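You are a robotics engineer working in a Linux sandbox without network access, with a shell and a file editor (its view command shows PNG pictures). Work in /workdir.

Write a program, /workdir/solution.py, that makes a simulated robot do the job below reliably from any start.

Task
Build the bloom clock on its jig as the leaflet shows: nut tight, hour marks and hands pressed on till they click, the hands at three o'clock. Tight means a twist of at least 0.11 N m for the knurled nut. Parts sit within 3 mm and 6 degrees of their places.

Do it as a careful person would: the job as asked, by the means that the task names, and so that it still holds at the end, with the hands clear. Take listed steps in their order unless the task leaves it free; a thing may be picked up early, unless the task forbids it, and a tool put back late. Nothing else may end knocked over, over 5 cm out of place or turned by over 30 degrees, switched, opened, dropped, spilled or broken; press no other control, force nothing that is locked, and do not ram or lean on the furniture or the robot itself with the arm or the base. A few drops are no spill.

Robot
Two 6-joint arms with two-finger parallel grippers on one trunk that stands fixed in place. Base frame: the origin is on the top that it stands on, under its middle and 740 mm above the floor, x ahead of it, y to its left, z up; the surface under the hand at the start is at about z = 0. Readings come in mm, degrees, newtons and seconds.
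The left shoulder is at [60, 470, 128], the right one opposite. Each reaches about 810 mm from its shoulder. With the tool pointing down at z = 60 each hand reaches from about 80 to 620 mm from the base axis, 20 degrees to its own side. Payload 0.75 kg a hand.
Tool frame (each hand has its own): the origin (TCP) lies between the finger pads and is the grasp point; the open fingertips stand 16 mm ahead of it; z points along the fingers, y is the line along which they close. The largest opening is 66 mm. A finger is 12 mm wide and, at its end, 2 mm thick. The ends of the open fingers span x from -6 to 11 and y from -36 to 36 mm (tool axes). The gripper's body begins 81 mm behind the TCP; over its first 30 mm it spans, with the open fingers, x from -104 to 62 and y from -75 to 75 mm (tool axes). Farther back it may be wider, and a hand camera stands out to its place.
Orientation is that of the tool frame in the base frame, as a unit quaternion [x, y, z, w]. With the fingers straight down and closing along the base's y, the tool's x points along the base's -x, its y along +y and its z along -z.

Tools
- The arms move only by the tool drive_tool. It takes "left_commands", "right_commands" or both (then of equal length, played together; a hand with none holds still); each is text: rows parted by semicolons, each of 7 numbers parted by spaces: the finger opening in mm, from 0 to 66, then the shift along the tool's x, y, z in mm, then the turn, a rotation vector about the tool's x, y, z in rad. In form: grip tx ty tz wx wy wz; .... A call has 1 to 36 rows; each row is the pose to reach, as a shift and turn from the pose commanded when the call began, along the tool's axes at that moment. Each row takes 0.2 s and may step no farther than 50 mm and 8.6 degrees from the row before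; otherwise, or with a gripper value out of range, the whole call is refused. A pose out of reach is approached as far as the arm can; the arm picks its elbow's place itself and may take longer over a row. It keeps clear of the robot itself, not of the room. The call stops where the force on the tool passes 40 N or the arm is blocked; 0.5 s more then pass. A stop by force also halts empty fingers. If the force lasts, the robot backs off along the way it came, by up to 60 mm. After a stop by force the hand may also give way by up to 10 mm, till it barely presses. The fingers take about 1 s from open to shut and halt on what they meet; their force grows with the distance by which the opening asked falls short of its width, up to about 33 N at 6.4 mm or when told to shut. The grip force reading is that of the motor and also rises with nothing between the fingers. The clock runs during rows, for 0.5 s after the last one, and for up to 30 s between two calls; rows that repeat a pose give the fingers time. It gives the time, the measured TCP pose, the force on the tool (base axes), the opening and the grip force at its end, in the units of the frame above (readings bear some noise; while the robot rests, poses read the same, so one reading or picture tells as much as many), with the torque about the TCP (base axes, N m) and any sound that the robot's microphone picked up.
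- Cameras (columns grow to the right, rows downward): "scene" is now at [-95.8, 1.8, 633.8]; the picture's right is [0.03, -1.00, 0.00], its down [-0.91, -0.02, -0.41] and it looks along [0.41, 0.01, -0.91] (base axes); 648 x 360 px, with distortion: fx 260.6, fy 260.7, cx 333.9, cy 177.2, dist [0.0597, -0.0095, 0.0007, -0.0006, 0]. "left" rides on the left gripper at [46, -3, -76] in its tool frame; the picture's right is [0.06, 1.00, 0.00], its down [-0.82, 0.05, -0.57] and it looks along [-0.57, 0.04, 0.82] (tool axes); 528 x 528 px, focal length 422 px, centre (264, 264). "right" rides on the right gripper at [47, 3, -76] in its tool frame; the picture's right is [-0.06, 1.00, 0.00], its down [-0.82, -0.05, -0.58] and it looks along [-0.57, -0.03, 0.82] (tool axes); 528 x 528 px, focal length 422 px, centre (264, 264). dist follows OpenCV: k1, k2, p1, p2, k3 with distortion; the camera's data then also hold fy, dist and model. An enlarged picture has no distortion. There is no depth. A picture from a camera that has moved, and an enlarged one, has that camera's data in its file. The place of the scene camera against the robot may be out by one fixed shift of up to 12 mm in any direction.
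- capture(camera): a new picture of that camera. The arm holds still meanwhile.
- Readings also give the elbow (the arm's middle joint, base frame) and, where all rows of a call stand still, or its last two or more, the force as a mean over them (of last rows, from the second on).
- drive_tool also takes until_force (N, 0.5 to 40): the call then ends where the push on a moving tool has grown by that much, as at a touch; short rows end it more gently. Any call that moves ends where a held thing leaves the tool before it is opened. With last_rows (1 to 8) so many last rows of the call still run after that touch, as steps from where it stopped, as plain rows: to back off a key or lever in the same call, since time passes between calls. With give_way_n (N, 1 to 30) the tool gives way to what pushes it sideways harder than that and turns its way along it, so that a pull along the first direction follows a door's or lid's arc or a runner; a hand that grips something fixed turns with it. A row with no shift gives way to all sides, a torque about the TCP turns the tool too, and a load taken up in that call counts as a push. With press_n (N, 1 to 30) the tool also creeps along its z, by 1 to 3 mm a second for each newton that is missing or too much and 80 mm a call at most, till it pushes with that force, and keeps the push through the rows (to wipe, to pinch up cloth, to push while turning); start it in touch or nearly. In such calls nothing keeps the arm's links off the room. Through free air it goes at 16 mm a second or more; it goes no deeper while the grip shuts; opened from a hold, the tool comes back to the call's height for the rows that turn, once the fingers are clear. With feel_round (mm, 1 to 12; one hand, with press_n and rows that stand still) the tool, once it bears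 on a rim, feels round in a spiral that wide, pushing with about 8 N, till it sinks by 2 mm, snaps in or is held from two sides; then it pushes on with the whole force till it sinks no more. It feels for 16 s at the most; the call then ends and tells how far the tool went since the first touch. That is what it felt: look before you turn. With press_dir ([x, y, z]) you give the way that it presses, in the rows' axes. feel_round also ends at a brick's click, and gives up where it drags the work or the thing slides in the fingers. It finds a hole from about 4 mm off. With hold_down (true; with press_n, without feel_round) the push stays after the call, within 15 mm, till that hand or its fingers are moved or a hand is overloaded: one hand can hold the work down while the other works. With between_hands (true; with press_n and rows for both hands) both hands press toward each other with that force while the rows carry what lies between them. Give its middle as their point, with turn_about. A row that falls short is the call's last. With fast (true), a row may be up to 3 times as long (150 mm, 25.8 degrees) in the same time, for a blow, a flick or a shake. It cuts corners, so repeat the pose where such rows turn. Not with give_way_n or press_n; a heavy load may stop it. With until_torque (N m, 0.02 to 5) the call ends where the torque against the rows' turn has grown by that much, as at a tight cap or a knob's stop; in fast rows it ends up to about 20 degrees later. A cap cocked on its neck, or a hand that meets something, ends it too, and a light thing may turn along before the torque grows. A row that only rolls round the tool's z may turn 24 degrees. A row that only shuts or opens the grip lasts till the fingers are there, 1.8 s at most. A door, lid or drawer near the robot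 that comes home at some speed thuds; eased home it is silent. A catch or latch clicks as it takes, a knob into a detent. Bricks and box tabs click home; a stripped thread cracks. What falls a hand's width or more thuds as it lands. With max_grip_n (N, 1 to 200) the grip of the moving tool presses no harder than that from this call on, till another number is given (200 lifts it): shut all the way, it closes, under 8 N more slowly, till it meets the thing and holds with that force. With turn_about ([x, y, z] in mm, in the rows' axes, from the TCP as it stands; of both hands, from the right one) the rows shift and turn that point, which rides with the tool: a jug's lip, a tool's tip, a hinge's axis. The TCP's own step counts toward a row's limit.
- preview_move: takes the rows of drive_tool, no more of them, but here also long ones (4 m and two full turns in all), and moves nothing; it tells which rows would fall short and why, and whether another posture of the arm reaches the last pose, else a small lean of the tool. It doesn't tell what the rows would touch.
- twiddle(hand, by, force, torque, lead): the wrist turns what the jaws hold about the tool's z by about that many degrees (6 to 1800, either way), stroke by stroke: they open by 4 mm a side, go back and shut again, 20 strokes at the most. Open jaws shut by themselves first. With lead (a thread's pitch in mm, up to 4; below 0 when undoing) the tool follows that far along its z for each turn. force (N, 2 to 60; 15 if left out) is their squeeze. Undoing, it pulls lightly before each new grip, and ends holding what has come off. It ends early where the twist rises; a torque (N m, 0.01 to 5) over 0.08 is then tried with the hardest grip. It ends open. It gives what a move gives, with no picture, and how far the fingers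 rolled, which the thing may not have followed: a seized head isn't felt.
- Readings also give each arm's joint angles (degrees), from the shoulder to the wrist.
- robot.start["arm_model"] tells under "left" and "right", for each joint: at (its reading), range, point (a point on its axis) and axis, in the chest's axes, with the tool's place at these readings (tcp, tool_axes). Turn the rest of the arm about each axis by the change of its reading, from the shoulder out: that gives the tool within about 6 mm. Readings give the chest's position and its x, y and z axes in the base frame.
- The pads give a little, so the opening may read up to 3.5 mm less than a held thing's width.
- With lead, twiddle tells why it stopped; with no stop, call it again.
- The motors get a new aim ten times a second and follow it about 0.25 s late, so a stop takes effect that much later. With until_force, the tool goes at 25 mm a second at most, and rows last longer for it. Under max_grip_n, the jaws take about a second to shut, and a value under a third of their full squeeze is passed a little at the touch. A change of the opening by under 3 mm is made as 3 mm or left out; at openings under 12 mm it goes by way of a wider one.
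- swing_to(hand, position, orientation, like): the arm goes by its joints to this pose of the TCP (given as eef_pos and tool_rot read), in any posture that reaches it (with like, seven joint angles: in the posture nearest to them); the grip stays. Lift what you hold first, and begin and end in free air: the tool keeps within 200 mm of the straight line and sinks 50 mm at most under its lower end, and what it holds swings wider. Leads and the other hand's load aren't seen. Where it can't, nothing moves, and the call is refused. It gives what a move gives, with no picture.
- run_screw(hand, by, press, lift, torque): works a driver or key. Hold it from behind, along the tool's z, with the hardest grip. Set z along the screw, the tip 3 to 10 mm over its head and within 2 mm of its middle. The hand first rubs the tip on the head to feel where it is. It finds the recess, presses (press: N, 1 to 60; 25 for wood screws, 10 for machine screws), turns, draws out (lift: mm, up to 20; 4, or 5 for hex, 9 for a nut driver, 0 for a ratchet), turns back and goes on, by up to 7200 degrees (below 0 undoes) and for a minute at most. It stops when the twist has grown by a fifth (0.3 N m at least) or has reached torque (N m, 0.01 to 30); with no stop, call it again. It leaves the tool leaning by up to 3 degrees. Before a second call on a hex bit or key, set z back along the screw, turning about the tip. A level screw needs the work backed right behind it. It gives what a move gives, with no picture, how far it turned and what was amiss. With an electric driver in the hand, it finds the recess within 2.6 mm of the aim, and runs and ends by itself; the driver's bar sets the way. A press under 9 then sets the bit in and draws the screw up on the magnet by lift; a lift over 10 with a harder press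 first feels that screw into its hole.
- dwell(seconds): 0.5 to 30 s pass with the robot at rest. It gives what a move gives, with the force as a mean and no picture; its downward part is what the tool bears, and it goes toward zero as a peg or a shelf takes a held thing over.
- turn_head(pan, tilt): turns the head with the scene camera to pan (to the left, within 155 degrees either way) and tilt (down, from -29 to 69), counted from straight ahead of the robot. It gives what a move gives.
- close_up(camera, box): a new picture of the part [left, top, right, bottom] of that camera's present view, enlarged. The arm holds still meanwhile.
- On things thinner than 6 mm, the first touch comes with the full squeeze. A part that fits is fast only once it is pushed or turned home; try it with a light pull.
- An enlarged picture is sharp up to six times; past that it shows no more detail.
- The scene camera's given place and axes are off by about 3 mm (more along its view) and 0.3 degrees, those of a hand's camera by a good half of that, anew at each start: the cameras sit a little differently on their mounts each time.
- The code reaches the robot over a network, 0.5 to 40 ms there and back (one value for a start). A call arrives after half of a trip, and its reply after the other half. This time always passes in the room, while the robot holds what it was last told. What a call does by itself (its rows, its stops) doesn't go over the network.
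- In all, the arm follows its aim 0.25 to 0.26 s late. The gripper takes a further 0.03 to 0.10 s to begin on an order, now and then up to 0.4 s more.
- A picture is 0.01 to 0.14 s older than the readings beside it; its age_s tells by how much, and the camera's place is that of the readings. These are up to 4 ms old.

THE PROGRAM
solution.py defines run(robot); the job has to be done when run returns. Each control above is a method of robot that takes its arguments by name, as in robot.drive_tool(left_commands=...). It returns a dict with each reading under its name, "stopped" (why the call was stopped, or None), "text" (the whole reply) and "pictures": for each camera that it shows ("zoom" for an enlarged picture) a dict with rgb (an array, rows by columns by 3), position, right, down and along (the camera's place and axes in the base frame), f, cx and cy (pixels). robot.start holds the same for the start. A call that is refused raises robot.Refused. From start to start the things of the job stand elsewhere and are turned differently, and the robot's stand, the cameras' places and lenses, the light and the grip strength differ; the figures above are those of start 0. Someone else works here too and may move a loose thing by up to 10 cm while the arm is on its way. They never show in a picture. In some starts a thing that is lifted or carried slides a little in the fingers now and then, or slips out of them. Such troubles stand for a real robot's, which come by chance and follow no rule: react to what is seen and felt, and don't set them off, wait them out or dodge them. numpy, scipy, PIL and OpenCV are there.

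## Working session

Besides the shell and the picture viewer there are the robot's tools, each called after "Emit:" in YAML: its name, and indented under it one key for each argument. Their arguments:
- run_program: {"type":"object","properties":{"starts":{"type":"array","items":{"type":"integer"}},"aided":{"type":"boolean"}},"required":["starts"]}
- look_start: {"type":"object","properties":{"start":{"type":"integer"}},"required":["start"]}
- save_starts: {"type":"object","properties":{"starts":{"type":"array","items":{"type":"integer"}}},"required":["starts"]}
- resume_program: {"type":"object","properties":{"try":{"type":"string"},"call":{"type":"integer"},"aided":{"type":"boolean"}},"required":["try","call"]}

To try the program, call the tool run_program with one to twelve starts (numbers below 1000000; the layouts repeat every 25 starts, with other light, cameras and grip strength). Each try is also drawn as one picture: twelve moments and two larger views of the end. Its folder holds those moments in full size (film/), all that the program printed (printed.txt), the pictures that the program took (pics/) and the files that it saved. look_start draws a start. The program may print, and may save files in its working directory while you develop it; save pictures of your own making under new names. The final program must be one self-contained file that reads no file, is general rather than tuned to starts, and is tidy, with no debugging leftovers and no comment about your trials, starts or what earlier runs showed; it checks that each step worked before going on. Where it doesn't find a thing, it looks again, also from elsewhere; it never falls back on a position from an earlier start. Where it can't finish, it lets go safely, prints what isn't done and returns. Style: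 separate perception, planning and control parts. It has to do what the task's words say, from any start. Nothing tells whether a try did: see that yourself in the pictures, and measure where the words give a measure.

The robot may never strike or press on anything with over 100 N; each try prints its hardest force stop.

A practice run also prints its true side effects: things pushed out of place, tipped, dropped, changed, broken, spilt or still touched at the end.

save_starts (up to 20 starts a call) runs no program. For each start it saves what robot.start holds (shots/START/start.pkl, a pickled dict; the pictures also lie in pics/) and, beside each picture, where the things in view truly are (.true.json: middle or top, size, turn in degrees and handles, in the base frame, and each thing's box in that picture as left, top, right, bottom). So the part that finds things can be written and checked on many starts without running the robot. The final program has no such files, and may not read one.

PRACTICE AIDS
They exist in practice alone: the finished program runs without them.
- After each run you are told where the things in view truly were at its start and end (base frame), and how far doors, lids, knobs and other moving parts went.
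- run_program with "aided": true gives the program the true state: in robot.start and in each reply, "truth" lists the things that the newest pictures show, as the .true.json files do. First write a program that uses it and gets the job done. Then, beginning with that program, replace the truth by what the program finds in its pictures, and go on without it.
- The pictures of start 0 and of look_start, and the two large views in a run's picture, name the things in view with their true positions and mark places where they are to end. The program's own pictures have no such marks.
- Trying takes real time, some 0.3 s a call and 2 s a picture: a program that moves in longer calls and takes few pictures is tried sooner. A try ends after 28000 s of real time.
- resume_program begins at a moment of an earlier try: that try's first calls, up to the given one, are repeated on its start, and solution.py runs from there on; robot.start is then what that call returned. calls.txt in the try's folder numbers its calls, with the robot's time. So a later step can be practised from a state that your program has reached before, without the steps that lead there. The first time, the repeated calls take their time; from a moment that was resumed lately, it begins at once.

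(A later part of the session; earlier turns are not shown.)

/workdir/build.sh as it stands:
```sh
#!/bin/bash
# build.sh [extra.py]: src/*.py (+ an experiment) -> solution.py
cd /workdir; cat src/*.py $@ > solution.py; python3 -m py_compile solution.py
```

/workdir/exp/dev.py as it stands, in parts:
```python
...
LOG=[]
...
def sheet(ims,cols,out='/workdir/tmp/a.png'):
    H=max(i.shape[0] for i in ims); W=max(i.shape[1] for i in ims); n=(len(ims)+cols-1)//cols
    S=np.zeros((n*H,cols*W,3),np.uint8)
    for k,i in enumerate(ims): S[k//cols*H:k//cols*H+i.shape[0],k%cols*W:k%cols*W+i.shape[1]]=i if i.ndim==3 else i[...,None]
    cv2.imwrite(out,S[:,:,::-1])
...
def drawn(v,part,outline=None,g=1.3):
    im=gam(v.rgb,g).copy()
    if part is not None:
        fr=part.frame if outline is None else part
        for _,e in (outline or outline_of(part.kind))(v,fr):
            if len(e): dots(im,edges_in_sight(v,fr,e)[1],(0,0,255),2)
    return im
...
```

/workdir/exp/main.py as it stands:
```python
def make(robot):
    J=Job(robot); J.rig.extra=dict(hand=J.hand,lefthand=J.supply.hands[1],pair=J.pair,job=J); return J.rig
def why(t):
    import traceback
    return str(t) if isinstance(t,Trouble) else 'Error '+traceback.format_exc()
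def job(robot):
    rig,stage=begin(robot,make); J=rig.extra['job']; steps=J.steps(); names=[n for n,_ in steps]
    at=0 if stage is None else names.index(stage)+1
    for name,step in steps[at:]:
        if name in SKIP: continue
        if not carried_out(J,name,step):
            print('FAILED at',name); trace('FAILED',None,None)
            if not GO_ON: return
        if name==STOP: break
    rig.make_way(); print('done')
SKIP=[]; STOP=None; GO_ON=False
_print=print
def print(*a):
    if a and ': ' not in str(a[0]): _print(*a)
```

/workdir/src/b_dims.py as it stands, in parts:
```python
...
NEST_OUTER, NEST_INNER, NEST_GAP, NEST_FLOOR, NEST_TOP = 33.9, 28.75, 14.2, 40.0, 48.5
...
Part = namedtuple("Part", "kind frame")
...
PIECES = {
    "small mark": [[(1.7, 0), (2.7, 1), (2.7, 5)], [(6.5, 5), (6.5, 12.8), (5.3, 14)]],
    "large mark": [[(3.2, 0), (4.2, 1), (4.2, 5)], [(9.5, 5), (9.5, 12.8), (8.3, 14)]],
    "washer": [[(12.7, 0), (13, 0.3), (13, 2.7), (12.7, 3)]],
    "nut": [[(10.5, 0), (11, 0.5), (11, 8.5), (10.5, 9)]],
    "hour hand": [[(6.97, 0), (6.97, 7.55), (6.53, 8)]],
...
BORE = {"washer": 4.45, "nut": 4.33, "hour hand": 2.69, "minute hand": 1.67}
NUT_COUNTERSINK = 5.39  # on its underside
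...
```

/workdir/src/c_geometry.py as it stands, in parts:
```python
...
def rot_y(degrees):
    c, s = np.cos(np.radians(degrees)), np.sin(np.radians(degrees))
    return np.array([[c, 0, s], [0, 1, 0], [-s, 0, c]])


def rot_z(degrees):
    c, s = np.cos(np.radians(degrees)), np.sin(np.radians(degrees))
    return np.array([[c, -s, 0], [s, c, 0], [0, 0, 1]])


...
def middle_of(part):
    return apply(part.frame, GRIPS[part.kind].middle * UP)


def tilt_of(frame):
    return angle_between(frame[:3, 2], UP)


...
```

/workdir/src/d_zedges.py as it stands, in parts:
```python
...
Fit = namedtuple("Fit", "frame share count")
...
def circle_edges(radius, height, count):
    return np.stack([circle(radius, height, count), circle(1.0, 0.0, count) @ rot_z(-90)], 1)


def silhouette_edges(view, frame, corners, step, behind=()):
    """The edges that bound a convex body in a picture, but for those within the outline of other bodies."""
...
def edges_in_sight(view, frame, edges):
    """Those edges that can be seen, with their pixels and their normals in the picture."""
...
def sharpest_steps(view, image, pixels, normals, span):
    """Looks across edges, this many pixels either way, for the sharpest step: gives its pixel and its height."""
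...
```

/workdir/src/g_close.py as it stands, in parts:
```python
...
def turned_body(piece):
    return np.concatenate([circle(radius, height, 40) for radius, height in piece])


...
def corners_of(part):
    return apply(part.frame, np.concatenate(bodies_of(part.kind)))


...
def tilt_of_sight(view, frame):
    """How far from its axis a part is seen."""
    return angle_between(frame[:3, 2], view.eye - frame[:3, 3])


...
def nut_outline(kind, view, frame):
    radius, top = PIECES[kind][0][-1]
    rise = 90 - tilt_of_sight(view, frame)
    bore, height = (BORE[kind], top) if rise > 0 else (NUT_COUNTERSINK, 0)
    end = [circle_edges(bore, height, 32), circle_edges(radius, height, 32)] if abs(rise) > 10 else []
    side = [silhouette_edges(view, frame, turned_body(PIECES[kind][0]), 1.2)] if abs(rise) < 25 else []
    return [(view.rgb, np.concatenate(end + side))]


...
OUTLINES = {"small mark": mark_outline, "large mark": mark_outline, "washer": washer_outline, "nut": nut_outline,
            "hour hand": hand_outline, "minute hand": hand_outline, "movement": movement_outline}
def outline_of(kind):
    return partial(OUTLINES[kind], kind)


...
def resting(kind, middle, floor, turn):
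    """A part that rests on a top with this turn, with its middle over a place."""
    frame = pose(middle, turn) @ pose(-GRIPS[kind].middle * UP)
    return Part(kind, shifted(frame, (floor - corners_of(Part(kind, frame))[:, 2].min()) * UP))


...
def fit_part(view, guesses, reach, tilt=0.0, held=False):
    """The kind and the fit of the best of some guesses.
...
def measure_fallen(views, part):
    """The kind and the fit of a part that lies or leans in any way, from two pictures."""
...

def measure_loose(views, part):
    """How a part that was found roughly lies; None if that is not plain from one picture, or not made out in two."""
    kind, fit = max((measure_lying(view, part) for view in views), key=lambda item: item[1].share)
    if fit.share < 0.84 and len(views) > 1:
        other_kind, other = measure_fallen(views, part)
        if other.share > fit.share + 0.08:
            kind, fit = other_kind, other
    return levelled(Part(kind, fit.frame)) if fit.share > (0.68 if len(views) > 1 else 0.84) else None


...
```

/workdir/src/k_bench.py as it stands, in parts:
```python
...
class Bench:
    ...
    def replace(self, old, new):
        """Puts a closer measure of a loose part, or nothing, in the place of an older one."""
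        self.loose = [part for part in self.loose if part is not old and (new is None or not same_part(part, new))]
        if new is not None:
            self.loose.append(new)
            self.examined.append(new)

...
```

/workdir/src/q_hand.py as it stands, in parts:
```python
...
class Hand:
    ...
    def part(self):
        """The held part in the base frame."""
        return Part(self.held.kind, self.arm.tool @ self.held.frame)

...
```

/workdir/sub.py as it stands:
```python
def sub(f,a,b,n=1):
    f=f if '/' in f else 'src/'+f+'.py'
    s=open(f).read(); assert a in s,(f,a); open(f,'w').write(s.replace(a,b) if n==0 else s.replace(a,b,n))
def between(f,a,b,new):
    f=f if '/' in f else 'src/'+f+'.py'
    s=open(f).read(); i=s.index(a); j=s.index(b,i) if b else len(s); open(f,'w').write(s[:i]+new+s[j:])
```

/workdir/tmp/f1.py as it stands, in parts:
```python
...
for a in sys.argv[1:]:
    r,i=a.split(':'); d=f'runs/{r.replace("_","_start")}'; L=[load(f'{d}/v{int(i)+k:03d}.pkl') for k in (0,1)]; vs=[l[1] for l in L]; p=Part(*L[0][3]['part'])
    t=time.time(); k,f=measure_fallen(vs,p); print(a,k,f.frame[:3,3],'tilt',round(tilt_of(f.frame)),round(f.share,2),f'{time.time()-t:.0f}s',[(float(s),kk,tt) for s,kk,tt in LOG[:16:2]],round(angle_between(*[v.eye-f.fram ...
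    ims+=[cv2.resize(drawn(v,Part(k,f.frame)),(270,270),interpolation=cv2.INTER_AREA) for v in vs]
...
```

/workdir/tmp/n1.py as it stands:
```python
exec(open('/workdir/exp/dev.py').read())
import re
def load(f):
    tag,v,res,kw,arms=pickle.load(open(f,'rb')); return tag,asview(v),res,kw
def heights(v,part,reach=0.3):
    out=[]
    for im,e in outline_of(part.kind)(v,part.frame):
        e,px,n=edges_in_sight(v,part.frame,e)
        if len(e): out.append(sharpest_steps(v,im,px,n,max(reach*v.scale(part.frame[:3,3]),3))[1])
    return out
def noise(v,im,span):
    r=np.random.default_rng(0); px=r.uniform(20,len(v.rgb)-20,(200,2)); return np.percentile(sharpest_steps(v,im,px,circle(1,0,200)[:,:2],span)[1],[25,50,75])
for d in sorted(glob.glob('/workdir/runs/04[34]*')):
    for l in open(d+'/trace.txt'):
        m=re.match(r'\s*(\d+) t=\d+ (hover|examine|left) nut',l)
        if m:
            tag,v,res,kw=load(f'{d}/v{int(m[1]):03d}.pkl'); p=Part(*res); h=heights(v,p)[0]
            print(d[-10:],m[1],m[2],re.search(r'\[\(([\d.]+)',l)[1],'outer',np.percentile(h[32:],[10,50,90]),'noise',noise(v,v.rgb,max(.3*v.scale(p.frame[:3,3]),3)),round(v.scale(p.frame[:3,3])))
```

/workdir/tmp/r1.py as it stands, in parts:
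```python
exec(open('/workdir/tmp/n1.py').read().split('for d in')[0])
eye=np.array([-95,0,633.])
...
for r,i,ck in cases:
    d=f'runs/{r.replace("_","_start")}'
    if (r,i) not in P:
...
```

View /workdir/tmp/a.png

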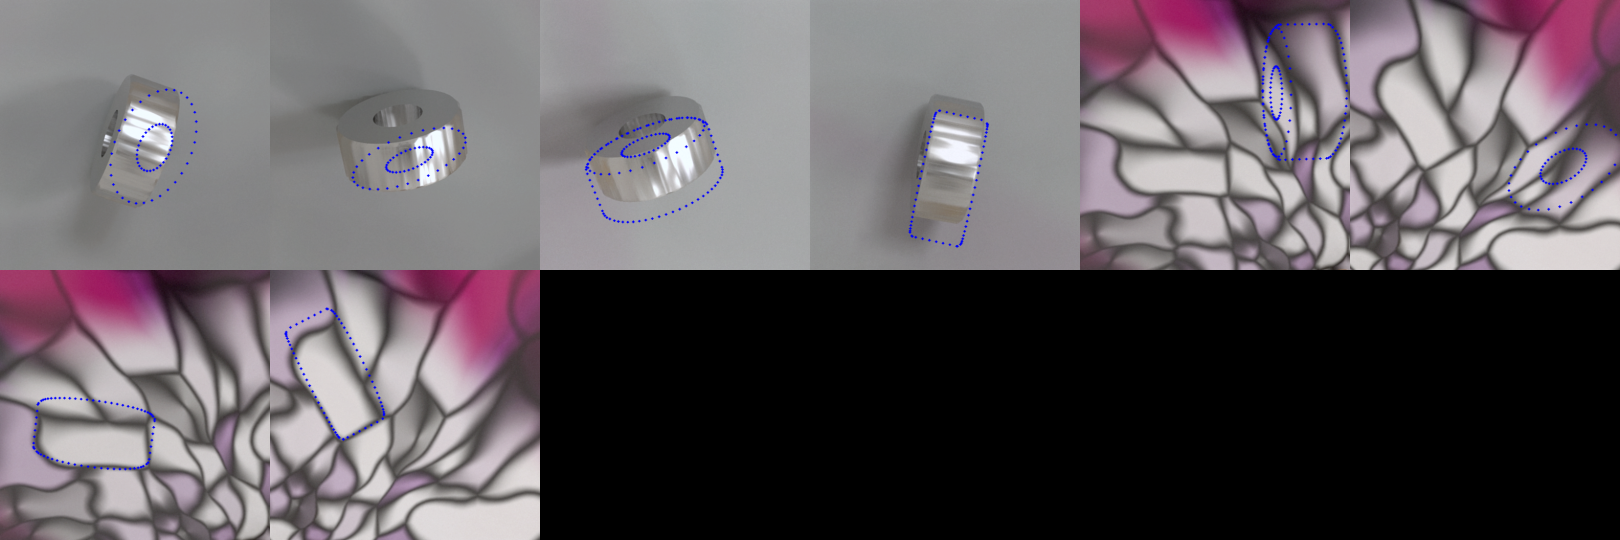

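```bash
cd /workdir; cat > tmp/f2.py <<'EOF'
exec(open('/workdir/tmp/n1.py').read().split('for d in')[0])
ims=[]
def nut_outline(kind, view, frame):
    radius, top = PIECES[kind][0][-1]
    rise = 90 - tilt_of_sight(view, frame)
    bore, height = (BORE[kind], top) if rise > 0 else (NUT_COUNTERSINK, 0)
    end = [circle_edges(bore, height, 32), circle_edges(radius, height, 32)] if abs(rise) > 10 else []
    side = [silhouette_edges(view, frame, turned_body(PIECES[kind][0]), 1.2)] if abs(frame[2,2])<0.9 else []
    return [(view.rgb, np.concatenate(end + side))]
OUTLINES['nut']=nut_outline
for a in sys.argv[1:]:
  r,i=a.split(':'); d=f'runs/{r.replace("_","_start")}'; L=[load(f'{d}/v{int(i)+k:03d}.pkl') for k in (0,1)]; vs=[l[1] for l in L]; p=Part(*L[0][3]['part'])
  floor=0 if p.frame[2,3]<30 else 65
  gs=[resting('nut',middle_of(p),floor,rot_z(w)@rot_y(90)) for w in range(0,360,10)]
  for v in vs:
    t=time.time(); k,f=fit_part(v,gs,12); 
    st=np.concatenate([sharpest_steps(v,im,*edges_in_sight(v,f.frame,e)[1:],3)[1] for im,e in outline_of('nut')(v,f.frame)])
    print(a,k,f.frame[:3,3],'tilt',round(tilt_of(f.frame)),round(f.share,2),f'{time.time()-t:.0f}s',LOG,np.percentile(st,[10,25,50,75]),flush=True)
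    ims+=[cv2.resize(drawn(v,Part(k,f.frame)),(270,270),interpolation=cv2.INTER_AREA)]
sheet(ims,6)
EOF
python3 tmp/f2.py 045_3:124 045_7:106 045_7:111 045_7:121; cat src/d_view.py | sed -n 1,200p
```

```text
045_3:124 nut [ 391.7  -426.44   11.  ] tilt 90 0.84 1s [(0.84, 'nu', 90), (0.8, 'nu', 91), (0.0, 'nu', 90), (0.0, 'nu', 93)] [ 3.06  5.03 16.35 27.35]
045_3:124 nut [ 391.43 -425.89   11.  ] tilt 90 0.9 1s [(0.9, 'nu', 90), (0.89, 'nu', 90), (0.71, 'nu', 90), (0.7, 'nu', 90)] [ 3.86  8.71 19.05 25.96]
045_7:106 nut [ 155.26 -145.7    11.  ] tilt 90 0.86 1s [(0.86, 'nu', 90), (0.0, 'nu', 90), (0.0, 'nu', 91), (0.0, 'nu', 94)] [ 3.27  5.02 18.77 28.2 ]
045_7:106 nut [ 160.57 -149.88   11.  ] tilt 93 0.0 1s [(0.0, 'nu', 93), (0.0, 'nu', 88), (0.0, 'nu', 88), (0.0, 'nu', 90)] [1.95 2.65 3.36 4.68]
045_7:111 nut [ 339.59 -143.19   76.  ] tilt 89 0.7 1s [(0.69, 'nu', 92), (0.7, 'nu', 89), (0.69, 'nu', 91), (0.0, 'nu', 91)] [ 3.27  4.98 10.2  22.41]
045_7:111 nut [ 337.89 -153.36   76.  ] tilt 84 0.73 1s [(0.73, 'nu', 84), (0.68, 'nu', 94), (0.69, 'nu', 92), (0.57, 'nu', 92)] [ 3.32  5.55 10.69 19.47]
045_7:121 nut [ 330.48 -150.55   76.  ] tilt 91 0.8 1s [(0.8, 'nu', 91), (0.57, 'nu', 89), (0.73, 'nu', 92), (0.73, 'nu', 92)] [ 3.39  4.56  7.44 10.63]
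045_7:121 nut [ 338.08 -154.35   76.  ] tilt 85 0.79 1s [(0.71, 'nu', 85), (0.79, 'nu', 85), (0.7, 'nu', 94), (0.69, 'nu', 93)] [ 3.18  5.37 10.48 17.64]

# ======================================================================================
# Perception: pictures
# ======================================================================================

def stated_frame(picture):
    """The camera pose that comes with a picture."""
    axes = np.c_[picture["right"], picture["down"], picture["along"]]
    return pose(picture["position"], Rotation.from_matrix(axes).as_matrix())


class View:
    """A picture together with the pose of its camera."""

    def __init__(self, picture, frame):
        self.rgb = np.asarray(picture["rgb"], np.float32)
        self.size = np.array(self.rgb.shape[1::-1])
        self.focal = np.array([picture["f"], picture.get("fy", picture["f"])], float)
        self.centre = np.array([picture["cx"], picture["cy"]], float)
        self.lens = picture.get("dist")
        self.stated = stated_frame(picture)
        self.frame = frame
        self.covers = []
        self.channels = {}

    @property
    def eye(self):
        return self.frame[:3, 3]

    def depth(self, points):
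        return (np.asarray(points, float) - self.eye) @ self.frame[:3, 2]

    def scale(self, point):
        """Pixels per mm at a point."""
        return self.focal[0] / max(self.depth(point), 1.0)

    def project(self, points):
        local = (np.asarray(points, float) - self.eye) @ self.frame[:3, :3]
        flat = local[..., :2] / np.maximum(local[..., 2:], 1.0)
        if self.lens is not None:
            square = np.minimum((flat ** 2).sum(-1, keepdims=True), 4.0)
            flat = flat * (1 + self.lens[0] * square + self.lens[1] * square ** 2)
        return flat * self.focal + self.centre

    def shows(self, pixels, margin=0.0):
        return np.all((pixels > margin) & (pixels < self.size - margin), axis=-1)

    def cover(self, corners):
        """Notes a convex body that is in the way, such as a finger."""
        self.covers.append(ConvexHull(corners).equations)

    def hidden(self, points):
        result = np.zeros(len(points), bool)
        for planes in self.covers:
            rates = (points - self.eye) @ planes[:, :3].T
            cuts = -(planes @ np.r_[self.eye, 1]) / np.where(rates == 0, 1e-9, rates)
            result |= np.where(rates < 0, cuts, 0).max(1) < np.where(rates < 0, 1, cuts).min(1)
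        return result

    def overlaps(self, points, corners):
        """Which points show within the outline of a convex body, before or behind it."""
        hull = cv2.convexHull(self.project(corners).astype(np.float32))[:, 0]
        sides = np.roll(hull, -1, 0) - hull
        return np.all(((self.project(points)[:, None] - hull) * sides[:, ::-1] * [-1, 1]).sum(2) > 0, axis=1)

    def ray(self, pixels):
        flat = (np.asarray(pixels, float) - self.centre) / self.focal
        return unit(np.concatenate([flat, np.ones_like(flat[..., :1])], -1)) @ self.frame[:3, :3].T

    def on_plane(self, pixels, height):
        ray = self.ray(pixels)
        return self.eye + ray * (height - self.eye[2]) / ray[..., 2:]

    def sample(self, image, pixels, border=cv2.BORDER_REPLICATE):
        """Values of an image at a two-dimensional array of pixels."""
        pixels = np.clip(pixels - 0.5, -1e4, 1e4).astype(np.float32)
        return cv2.remap(image, pixels[..., 0], pixels[..., 1], cv2.INTER_LINEAR, borderMode=border)

    def flatten(self, image, frame, half, per_mm):
        """An image as it lies in the xy plane of a frame: rows along x, columns along y."""
        steps = np.arange(-round(half * per_mm), round(half * per_mm) + 1) / per_mm
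        x, y = np.meshgrid(steps, steps, indexing="ij")
        shrink = self.scale(frame[:3, 3]) / per_mm
        if shrink > 1.5:
            image = cv2.GaussianBlur(image, (0, 0), 0.4 * shrink)
        return self.sample(image, self.project(apply(frame, np.stack([x, y, 0 * x], -1))), cv2.BORDER_CONSTANT)

    def paint_over(self, corners, colour, spare):
        """Blots out a convex body, and so many pixels round it."""
        hull = cv2.convexHull(self.project(corners).astype(np.int32))
        cv2.fillConvexPoly(self.rgb, hull, colour)
        cv2.polylines(self.rgb, [hull], True, colour, 2 * spare + 1)
        self.channels = {}

    def channel(self, *weights):
        """A weighted sum of red, green and blue."""
        if weights not in self.channels:
            self.channels[weights] = self.rgb @ np.array(weights, np.float32)
        return self.channels[weights]


def finger_covers(opening, margin=0.5):
    """The corners of both fingers in the tool frame, a little enlarged."""
    corners = np.concatenate([box_corners((least - margin, inner - margin, FINGERTIP_Z - height + margin),
                                          (most + margin, outer + margin, FINGERTIP_Z - height + margin))
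                              for height, least, most, inner, outer in FINGER[:2]]) + [0, opening / 2, 0]
    return [corners, corners * [1, -1, 1]]


def peak(scores):
    """Where an array is highest, counted from its middle to a part of a cell, and how high."""
    row, column = np.unravel_index(np.argmax(scores), scores.shape)
    place = np.array([row, column], float)
    for axis, line, index in ((0, scores[:, column], row), (1, scores[row], column)):
        if 0 < index < len(line) - 1:
            before, at, after = line[index - 1:index + 2]
            place[axis] += 0.5 * (before - after) / min(before - 2 * at + after, -1e-9)
    return place - (np.array(scores.shape) - 1) / 2, float(scores[row, column])


def brightness(view):
    return view.channel(0.33, 0.34, 0.33)


def darkness(view):
    return view.channel(-0.33, -0.34, -0.33)


def woodness(view):
    return view.channel(1, 0, -1.1)


def goldness(view):
    return view.channel(0, 1, -1.55)


def redness(view):
    return view.channel(1, -1.6, 0)


def tealness(view):
    return view.channel(-1.3, 0.7, 0.3)


def yellow_share(view):
    """Near 0 on the table, about 0.5 on wood and over 0.7 on gold."""
    return 1 - (view.rgb[..., 2] + 2) / (view.rgb[..., 0] + 2)


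def table_colour(rgb):
    """The colour of what is grey in a picture that is mostly table."""
    pixels = np.asarray(rgb, np.float32)[::4, ::4].reshape(-1, 3)
    pixels = pixels[pixels.min(1) > 0.6 * np.percentile(pixels[pixels > 0], 70)]
    return np.median(pixels[pixels.min(1) > 0.72 * pixels.max(1)], 0)


def ring_kernel(inner, outer, surround, per_mm):
    """Responds to a ring that is brighter than the band round it."""
    steps = np.arange(-int((outer + surround + 1) * per_mm), int((outer + surround + 1) * per_mm) + 1) / per_mm
    radius = np.hypot(*np.meshgrid(steps, steps))

    def band(low, high):
        weight = np.clip((radius - low) * per_mm + 0.5, 0, 1) * np.clip((high - radius) * per_mm + 0.5, 0, 1)
        return weight / weight.sum()

    return (band(inner, outer) - band(outer, outer + surround)).astype(np.float32)


def box_kernel(half, surround, turn, per_mm, front_only=False):
    """Responds to a turned rectangle that is brighter than the band round it, or than that before and beside it."""
    reach = int((np.hypot(*half) + 1.5 * surround) * per_mm)
    x, y = np.meshgrid(*[np.arange(-reach, reach + 1) / per_mm] * 2, indexing="ij")
    along, across, _ = np.moveaxis(np.stack([x, y, 0 * x], -1) @ rot_z(turn), -1, 0)
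    outside = np.maximum(np.abs(along) - half[0], np.abs(across) - half[1])
    inner, outer = (np.clip((edge - outside) * per_mm + 0.5, 0, 1) for edge in (0, surround))
    band = (outer - inner) * ((along < half[0]) | (not front_only))
    return (inner / inner.sum() - band / band.sum()).astype(np.float32)


def overhead(views, low, high, per_mm):
    """Joins pictures from one place into one that looks straight down on the table, whose grey is made 100."""
    eye, size = views[0].eye, ((np.asarray(high) - low) * per_mm).astype(int)
    picture = {"position": eye, "right": [0, -1, 0], "down": [-1, 0, 0], "along": -UP, "f": per_mm * eye[2],
               "cx": (high[1] - eye[1]) * per_mm, "cy": (high[0] - eye[0]) * per_mm, "rgb": np.zeros((*size, 3))}
    joined = View(picture, stated_frame(picture))

    def to_pixels(view):
        lens = [[view.focal[0], 0, view.centre[0] - 0.5], [0, view.focal[1], view.centre[1] - 0.5], [0, 0, 1]]
        return lens @ view.frame[:3, :3].T

    for view in views:
        warp, shape = to_pixels(joined) @ np.linalg.inv(to_pixels(view)), tuple(size[::-1].tolist())
        inside = cv2.warpPerspective(np.pad(np.ones(view.size[::-1] - 8, np.uint8), 4), warp, shape, flags=cv2.INTER_NEAREST)
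        joined.rgb[inside > 0] = cv2.warpPerspective(view.rgb, warp, shape)[inside > 0]
    joined.rgb *= 100 / table_colour(joined.rgb)
    return joined
```

View /workdir/tmp/a.png

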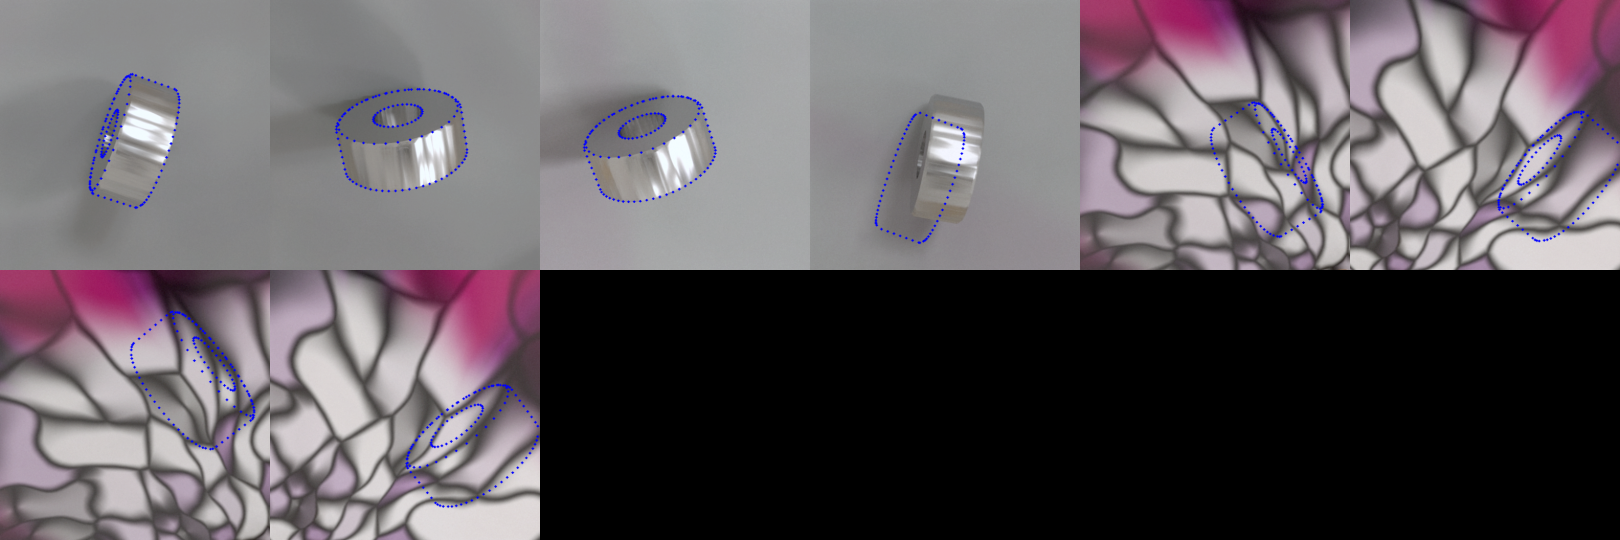

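```bash
cd /workdir; cat > tmp/ed.py <<'EOF'
import sys; sys.path.insert(0,'/workdir')
from sub import *
sub('g_close','''if abs(rise) < 25 else []''','''if abs(rise) < 25 or abs(frame[2, 2]) < 0.5 else []''')
sub('g_close','''def measure_loose(views, part):''','''def measure_on_rim(views, part):
    """The kind and the fit of a nut that stands on its rim; before the painting, that can't be told."""
    floor = corners_of(part)[:, 2].min()
    guesses = [resting(part.kind, middle_of(part), floor, rot_z(way) @ rot_y(90)) for way in range(0, 360, 10)]
    fits = [fit_part(view, guesses, 12)[1] for view in views if floor < NEST_FLOOR]
    return part.kind, max(fits, key=lambda fit: fit.share, default=Fit(part.frame, 0.0, 0))


def measure_loose(views, part):''')
sub('g_close','''other_kind, other = measure_fallen(views, part)''','''other_kind, other = (measure_on_rim if part.kind == "nut" else measure_fallen)(views, part)''')
EOF
python3 tmp/ed.py; grep -n "" runs/045_start7/trace.txt | sed -n '225,250p' | cut -c1-200; cat tmp/r1.py; grep -n "def levelled" -A14 src/*.py
```

```text
225:217 t=1136 held minute hand [ 306.44 -419.89   24.86] tilt 1.0 [0.98, 0.98, 0.98] d=[ 0.41 -0.07 -1.19] [-0.14 -0.78 -0.35]
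226:218 t=1141 DROP at=[ 276.84 -435.1   154.79]
227:219 t=1142 TROUBLE why=test drop
228:220 t=1147 survey n=[9. 3. 0. 0. 0. 1. 0.] board=[ 401.79 -333.47   -0.08]
229:221 t=1151 examine minute hand [ 174.48 -463.05    0.  ] tilt 0.0 [(0.93, 'mi', 0), (0.94, 'mi', 0), (0.93, 'mi', 0), (0.93, 'mi', 0), ('free', 0.94, 0.93, (-1.1))] d=[-0.83  0.42  0.  ] [0.   0. 
230:222 t=1151 awkward p=[ 174.48 -463.05    0.  ] axis=[0. 0. 1.]
231:223 t=1170 examine small mark [ 198.1 -427.2    0. ] tilt 0.0 [(0.97, 'sm', 0), (0.52, 'sm', 180), (0.0, 'sm', 44), (0.0, 'sm', 91), ('free', 0.97, 0.97, (-0.7))] d=[-0.55 -0.17  0.  ] [0. 0. 0.]
232:224 t=1174 hover small mark [ 198.1  -426.94    0.  ] tilt 0.0 [(0.93, 'sm', 0)] d=[-0.    0.25  0.  ] [0. 0. 0.] lean=14.85 pitch=15.0
233:225 t=1177 settle ok=1.0 secs=1.1 miss=[ 0.1   0.06 -0.13]
234:226 t=1178 gripped opening=11.5 off=[ 0.18 -0.13 -0.09]
235:227 t=1180 aside p=[ 198.1 -427.2    0. ] axis=[0. 0. 1.]
236:228 t=1185 held small mark [ 200.72 -231.81   19.15] tilt 4.3 [1.0, 1.0, 1.0] d=[ 0.67  0.9  -0.64] [-0.64 -4.2  -0.  ]
237:229 t=1196 survey n=[9. 3. 0. 0. 0. 1. 0.] board=[ 401.78 -333.48   -0.1 ]
238:230 t=1196 awkward p=[ 174.48 -463.05    0.  ] axis=[0. 0. 1.]
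239:231 t=1217 search at=[ 150. -200.] n=0.0
240:232 t=1222 search at=[ 330. -200.] n=0.0
241:233 t=1230 search at=[ 480. -200.] n=0.0
242:234 t=1236 search at=[ 150. -380.] n=0.0
243:235 t=1239 search at=[ 330. -380.] n=0.0
244:236 t=1243 search at=[ 480. -380.] n=0.0
245:237 t=1250 search at=[150. -20.] n=0.0
246:238 t=1259 search at=[330. -20.] n=0.0
247:239 t=1266 search at=[480. -20.] n=0.0
248:240 t=1273 search at=[150. 160.] n=0.0
249:241 t=1276 search at=[330. 160.] n=0.0
250:242 t=1286 search at=[480. 160.] n=0.0
exec(open('/workdir/tmp/n1.py').read().split('for d in')[0])
eye=np.array([-95,0,633.])
cases=[('044_14',333,'small mark 8'),('044_15',345,'hour hand'),('044_18',409,'small mark 8'),('044_19',301,'small mark 8'),('044_19',364,'small mark 8'),('044_16',500,'hour hand'),('044_16',31,'movement'),('044_18',21,'movement'),('044_15',54,'face')]
P=pickle.load(open('tmp/r1.pkl','rb')) if os.path.exists('tmp/r1.pkl') else {}
def show(tool): return f'lean {angle_between(tool[:3,2],-UP):.0f}'
def test(B,base,part,depth=0):
    kind=part.kind; seats=[(0,pose(np.r_[B.jig[:2,3],40+SEAT_HEIGHT[kind]],rot_z(-90*(kind=='hour hand'))))]
    sol=B.solids([part]); t=time.time(); c,g=cheapest(plan_grasps(sol,base,part,seats))
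    if g: print('   direct',round(c,1),show(part.frame@g.tool),f'{time.time()-t:.1f}s'); return
    stops=plan_stopovers(B,eye,base,kind,seats,[part]); c,g=cheapest(plan_grasps(sol,base,part,stops,False))
    if g: print('   relay',round(c,1),show(part.frame@g.tool),f'{time.time()-t:.1f}s'); return
    t1=time.time(); c,g=cheapest(plan_rough_grasps(sol,base,part))
    if not g: print('   NONE'); return
    held=squared(Part(kind,inverse(g.tool))); t2=time.time()
    s=plan_seating(sol,base,held,[(0,p.frame) for p in ways_to_rest(kind,B.things([part]),eye)],0.8)[1]
    if s is None: s=plan_seating(sol,base,held,[(upset(p),p.frame) for p in ways_to_tip(held,B.things([part]),eye)],0.8)[1]
    print('   rough',round(c,1),show(part.frame@g.tool),'op',round(g.opening,1),'closing',g.tool[:3,1],'->',None if s is None else (round(tilt_of(s)),'blade z',round(s[2,0],2),show(s@g.tool),s[:3,3]),f'{t1-t:.1f} {t2-t1:.1f} {time.time()-t2:.1f}s')
for r,i,ck in cases:
    d=f'runs/{r.replace("_","_start")}'
    if (r,i) not in P:
        L=[load(f'{d}/v{i+k:03d}.pkl') for k in (0,1)]; P[r,i]=tuple(measure_loose([l[1] for l in L],Part(*L[0][3]['part']))); pickle.dump(P,open('tmp/r1.pkl','wb'))
    part=Part(*P[r,i]); B,S=loadck(r,ck); B.loose=[p for p in B.loose if p.kind!=part.kind]+[part]
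    print(r,i,part.kind,round(tilt_of(part.frame)),flush=True); test(B,S['right']['base'],part)
    if i==54:
        part=resting('nut',np.array([200,-200,0.]),0,rot_z(30)@rot_y(90)); B.loose[-1]=part; test(B,S['right']['base'],part)
src/c_geometry.py:108:def levelled(part):
src/c_geometry.py-109-    """A round part's frame, turned about its axis so that its y is level; other parts stay as they are."""
src/c_geometry.py-110-    if part.kind not in ROUND:
src/c_geometry.py-111-        return part
src/c_geometry.py-112-    return Part(part.kind, pose(part.frame[:3, 3], rot_z(heading(part.frame[:3, 2])) @ rot_y(tilt_of(part.frame))))
src/c_geometry.py-113-
src/c_geometry.py-114-
src/c_geometry.py-115-def family(kind):
src/c_geometry.py-116-    return kind.split()[-1]
src/c_geometry.py-117-
src/c_geometry.py-118-
src/c_geometry.py-119-def same_part(one, other):
src/c_geometry.py-120-    return family(one.kind) == family(other.kind) and flat_distance(middle_of(one), middle_of(other)) < 8
src/c_geometry.py-121-
src/c_geometry.py-122-
```

```bash
cd /workdir; ./build.sh exp/trace.py exp/main.py; cp -r src tmp/src_046
```

```text
(no output)
```

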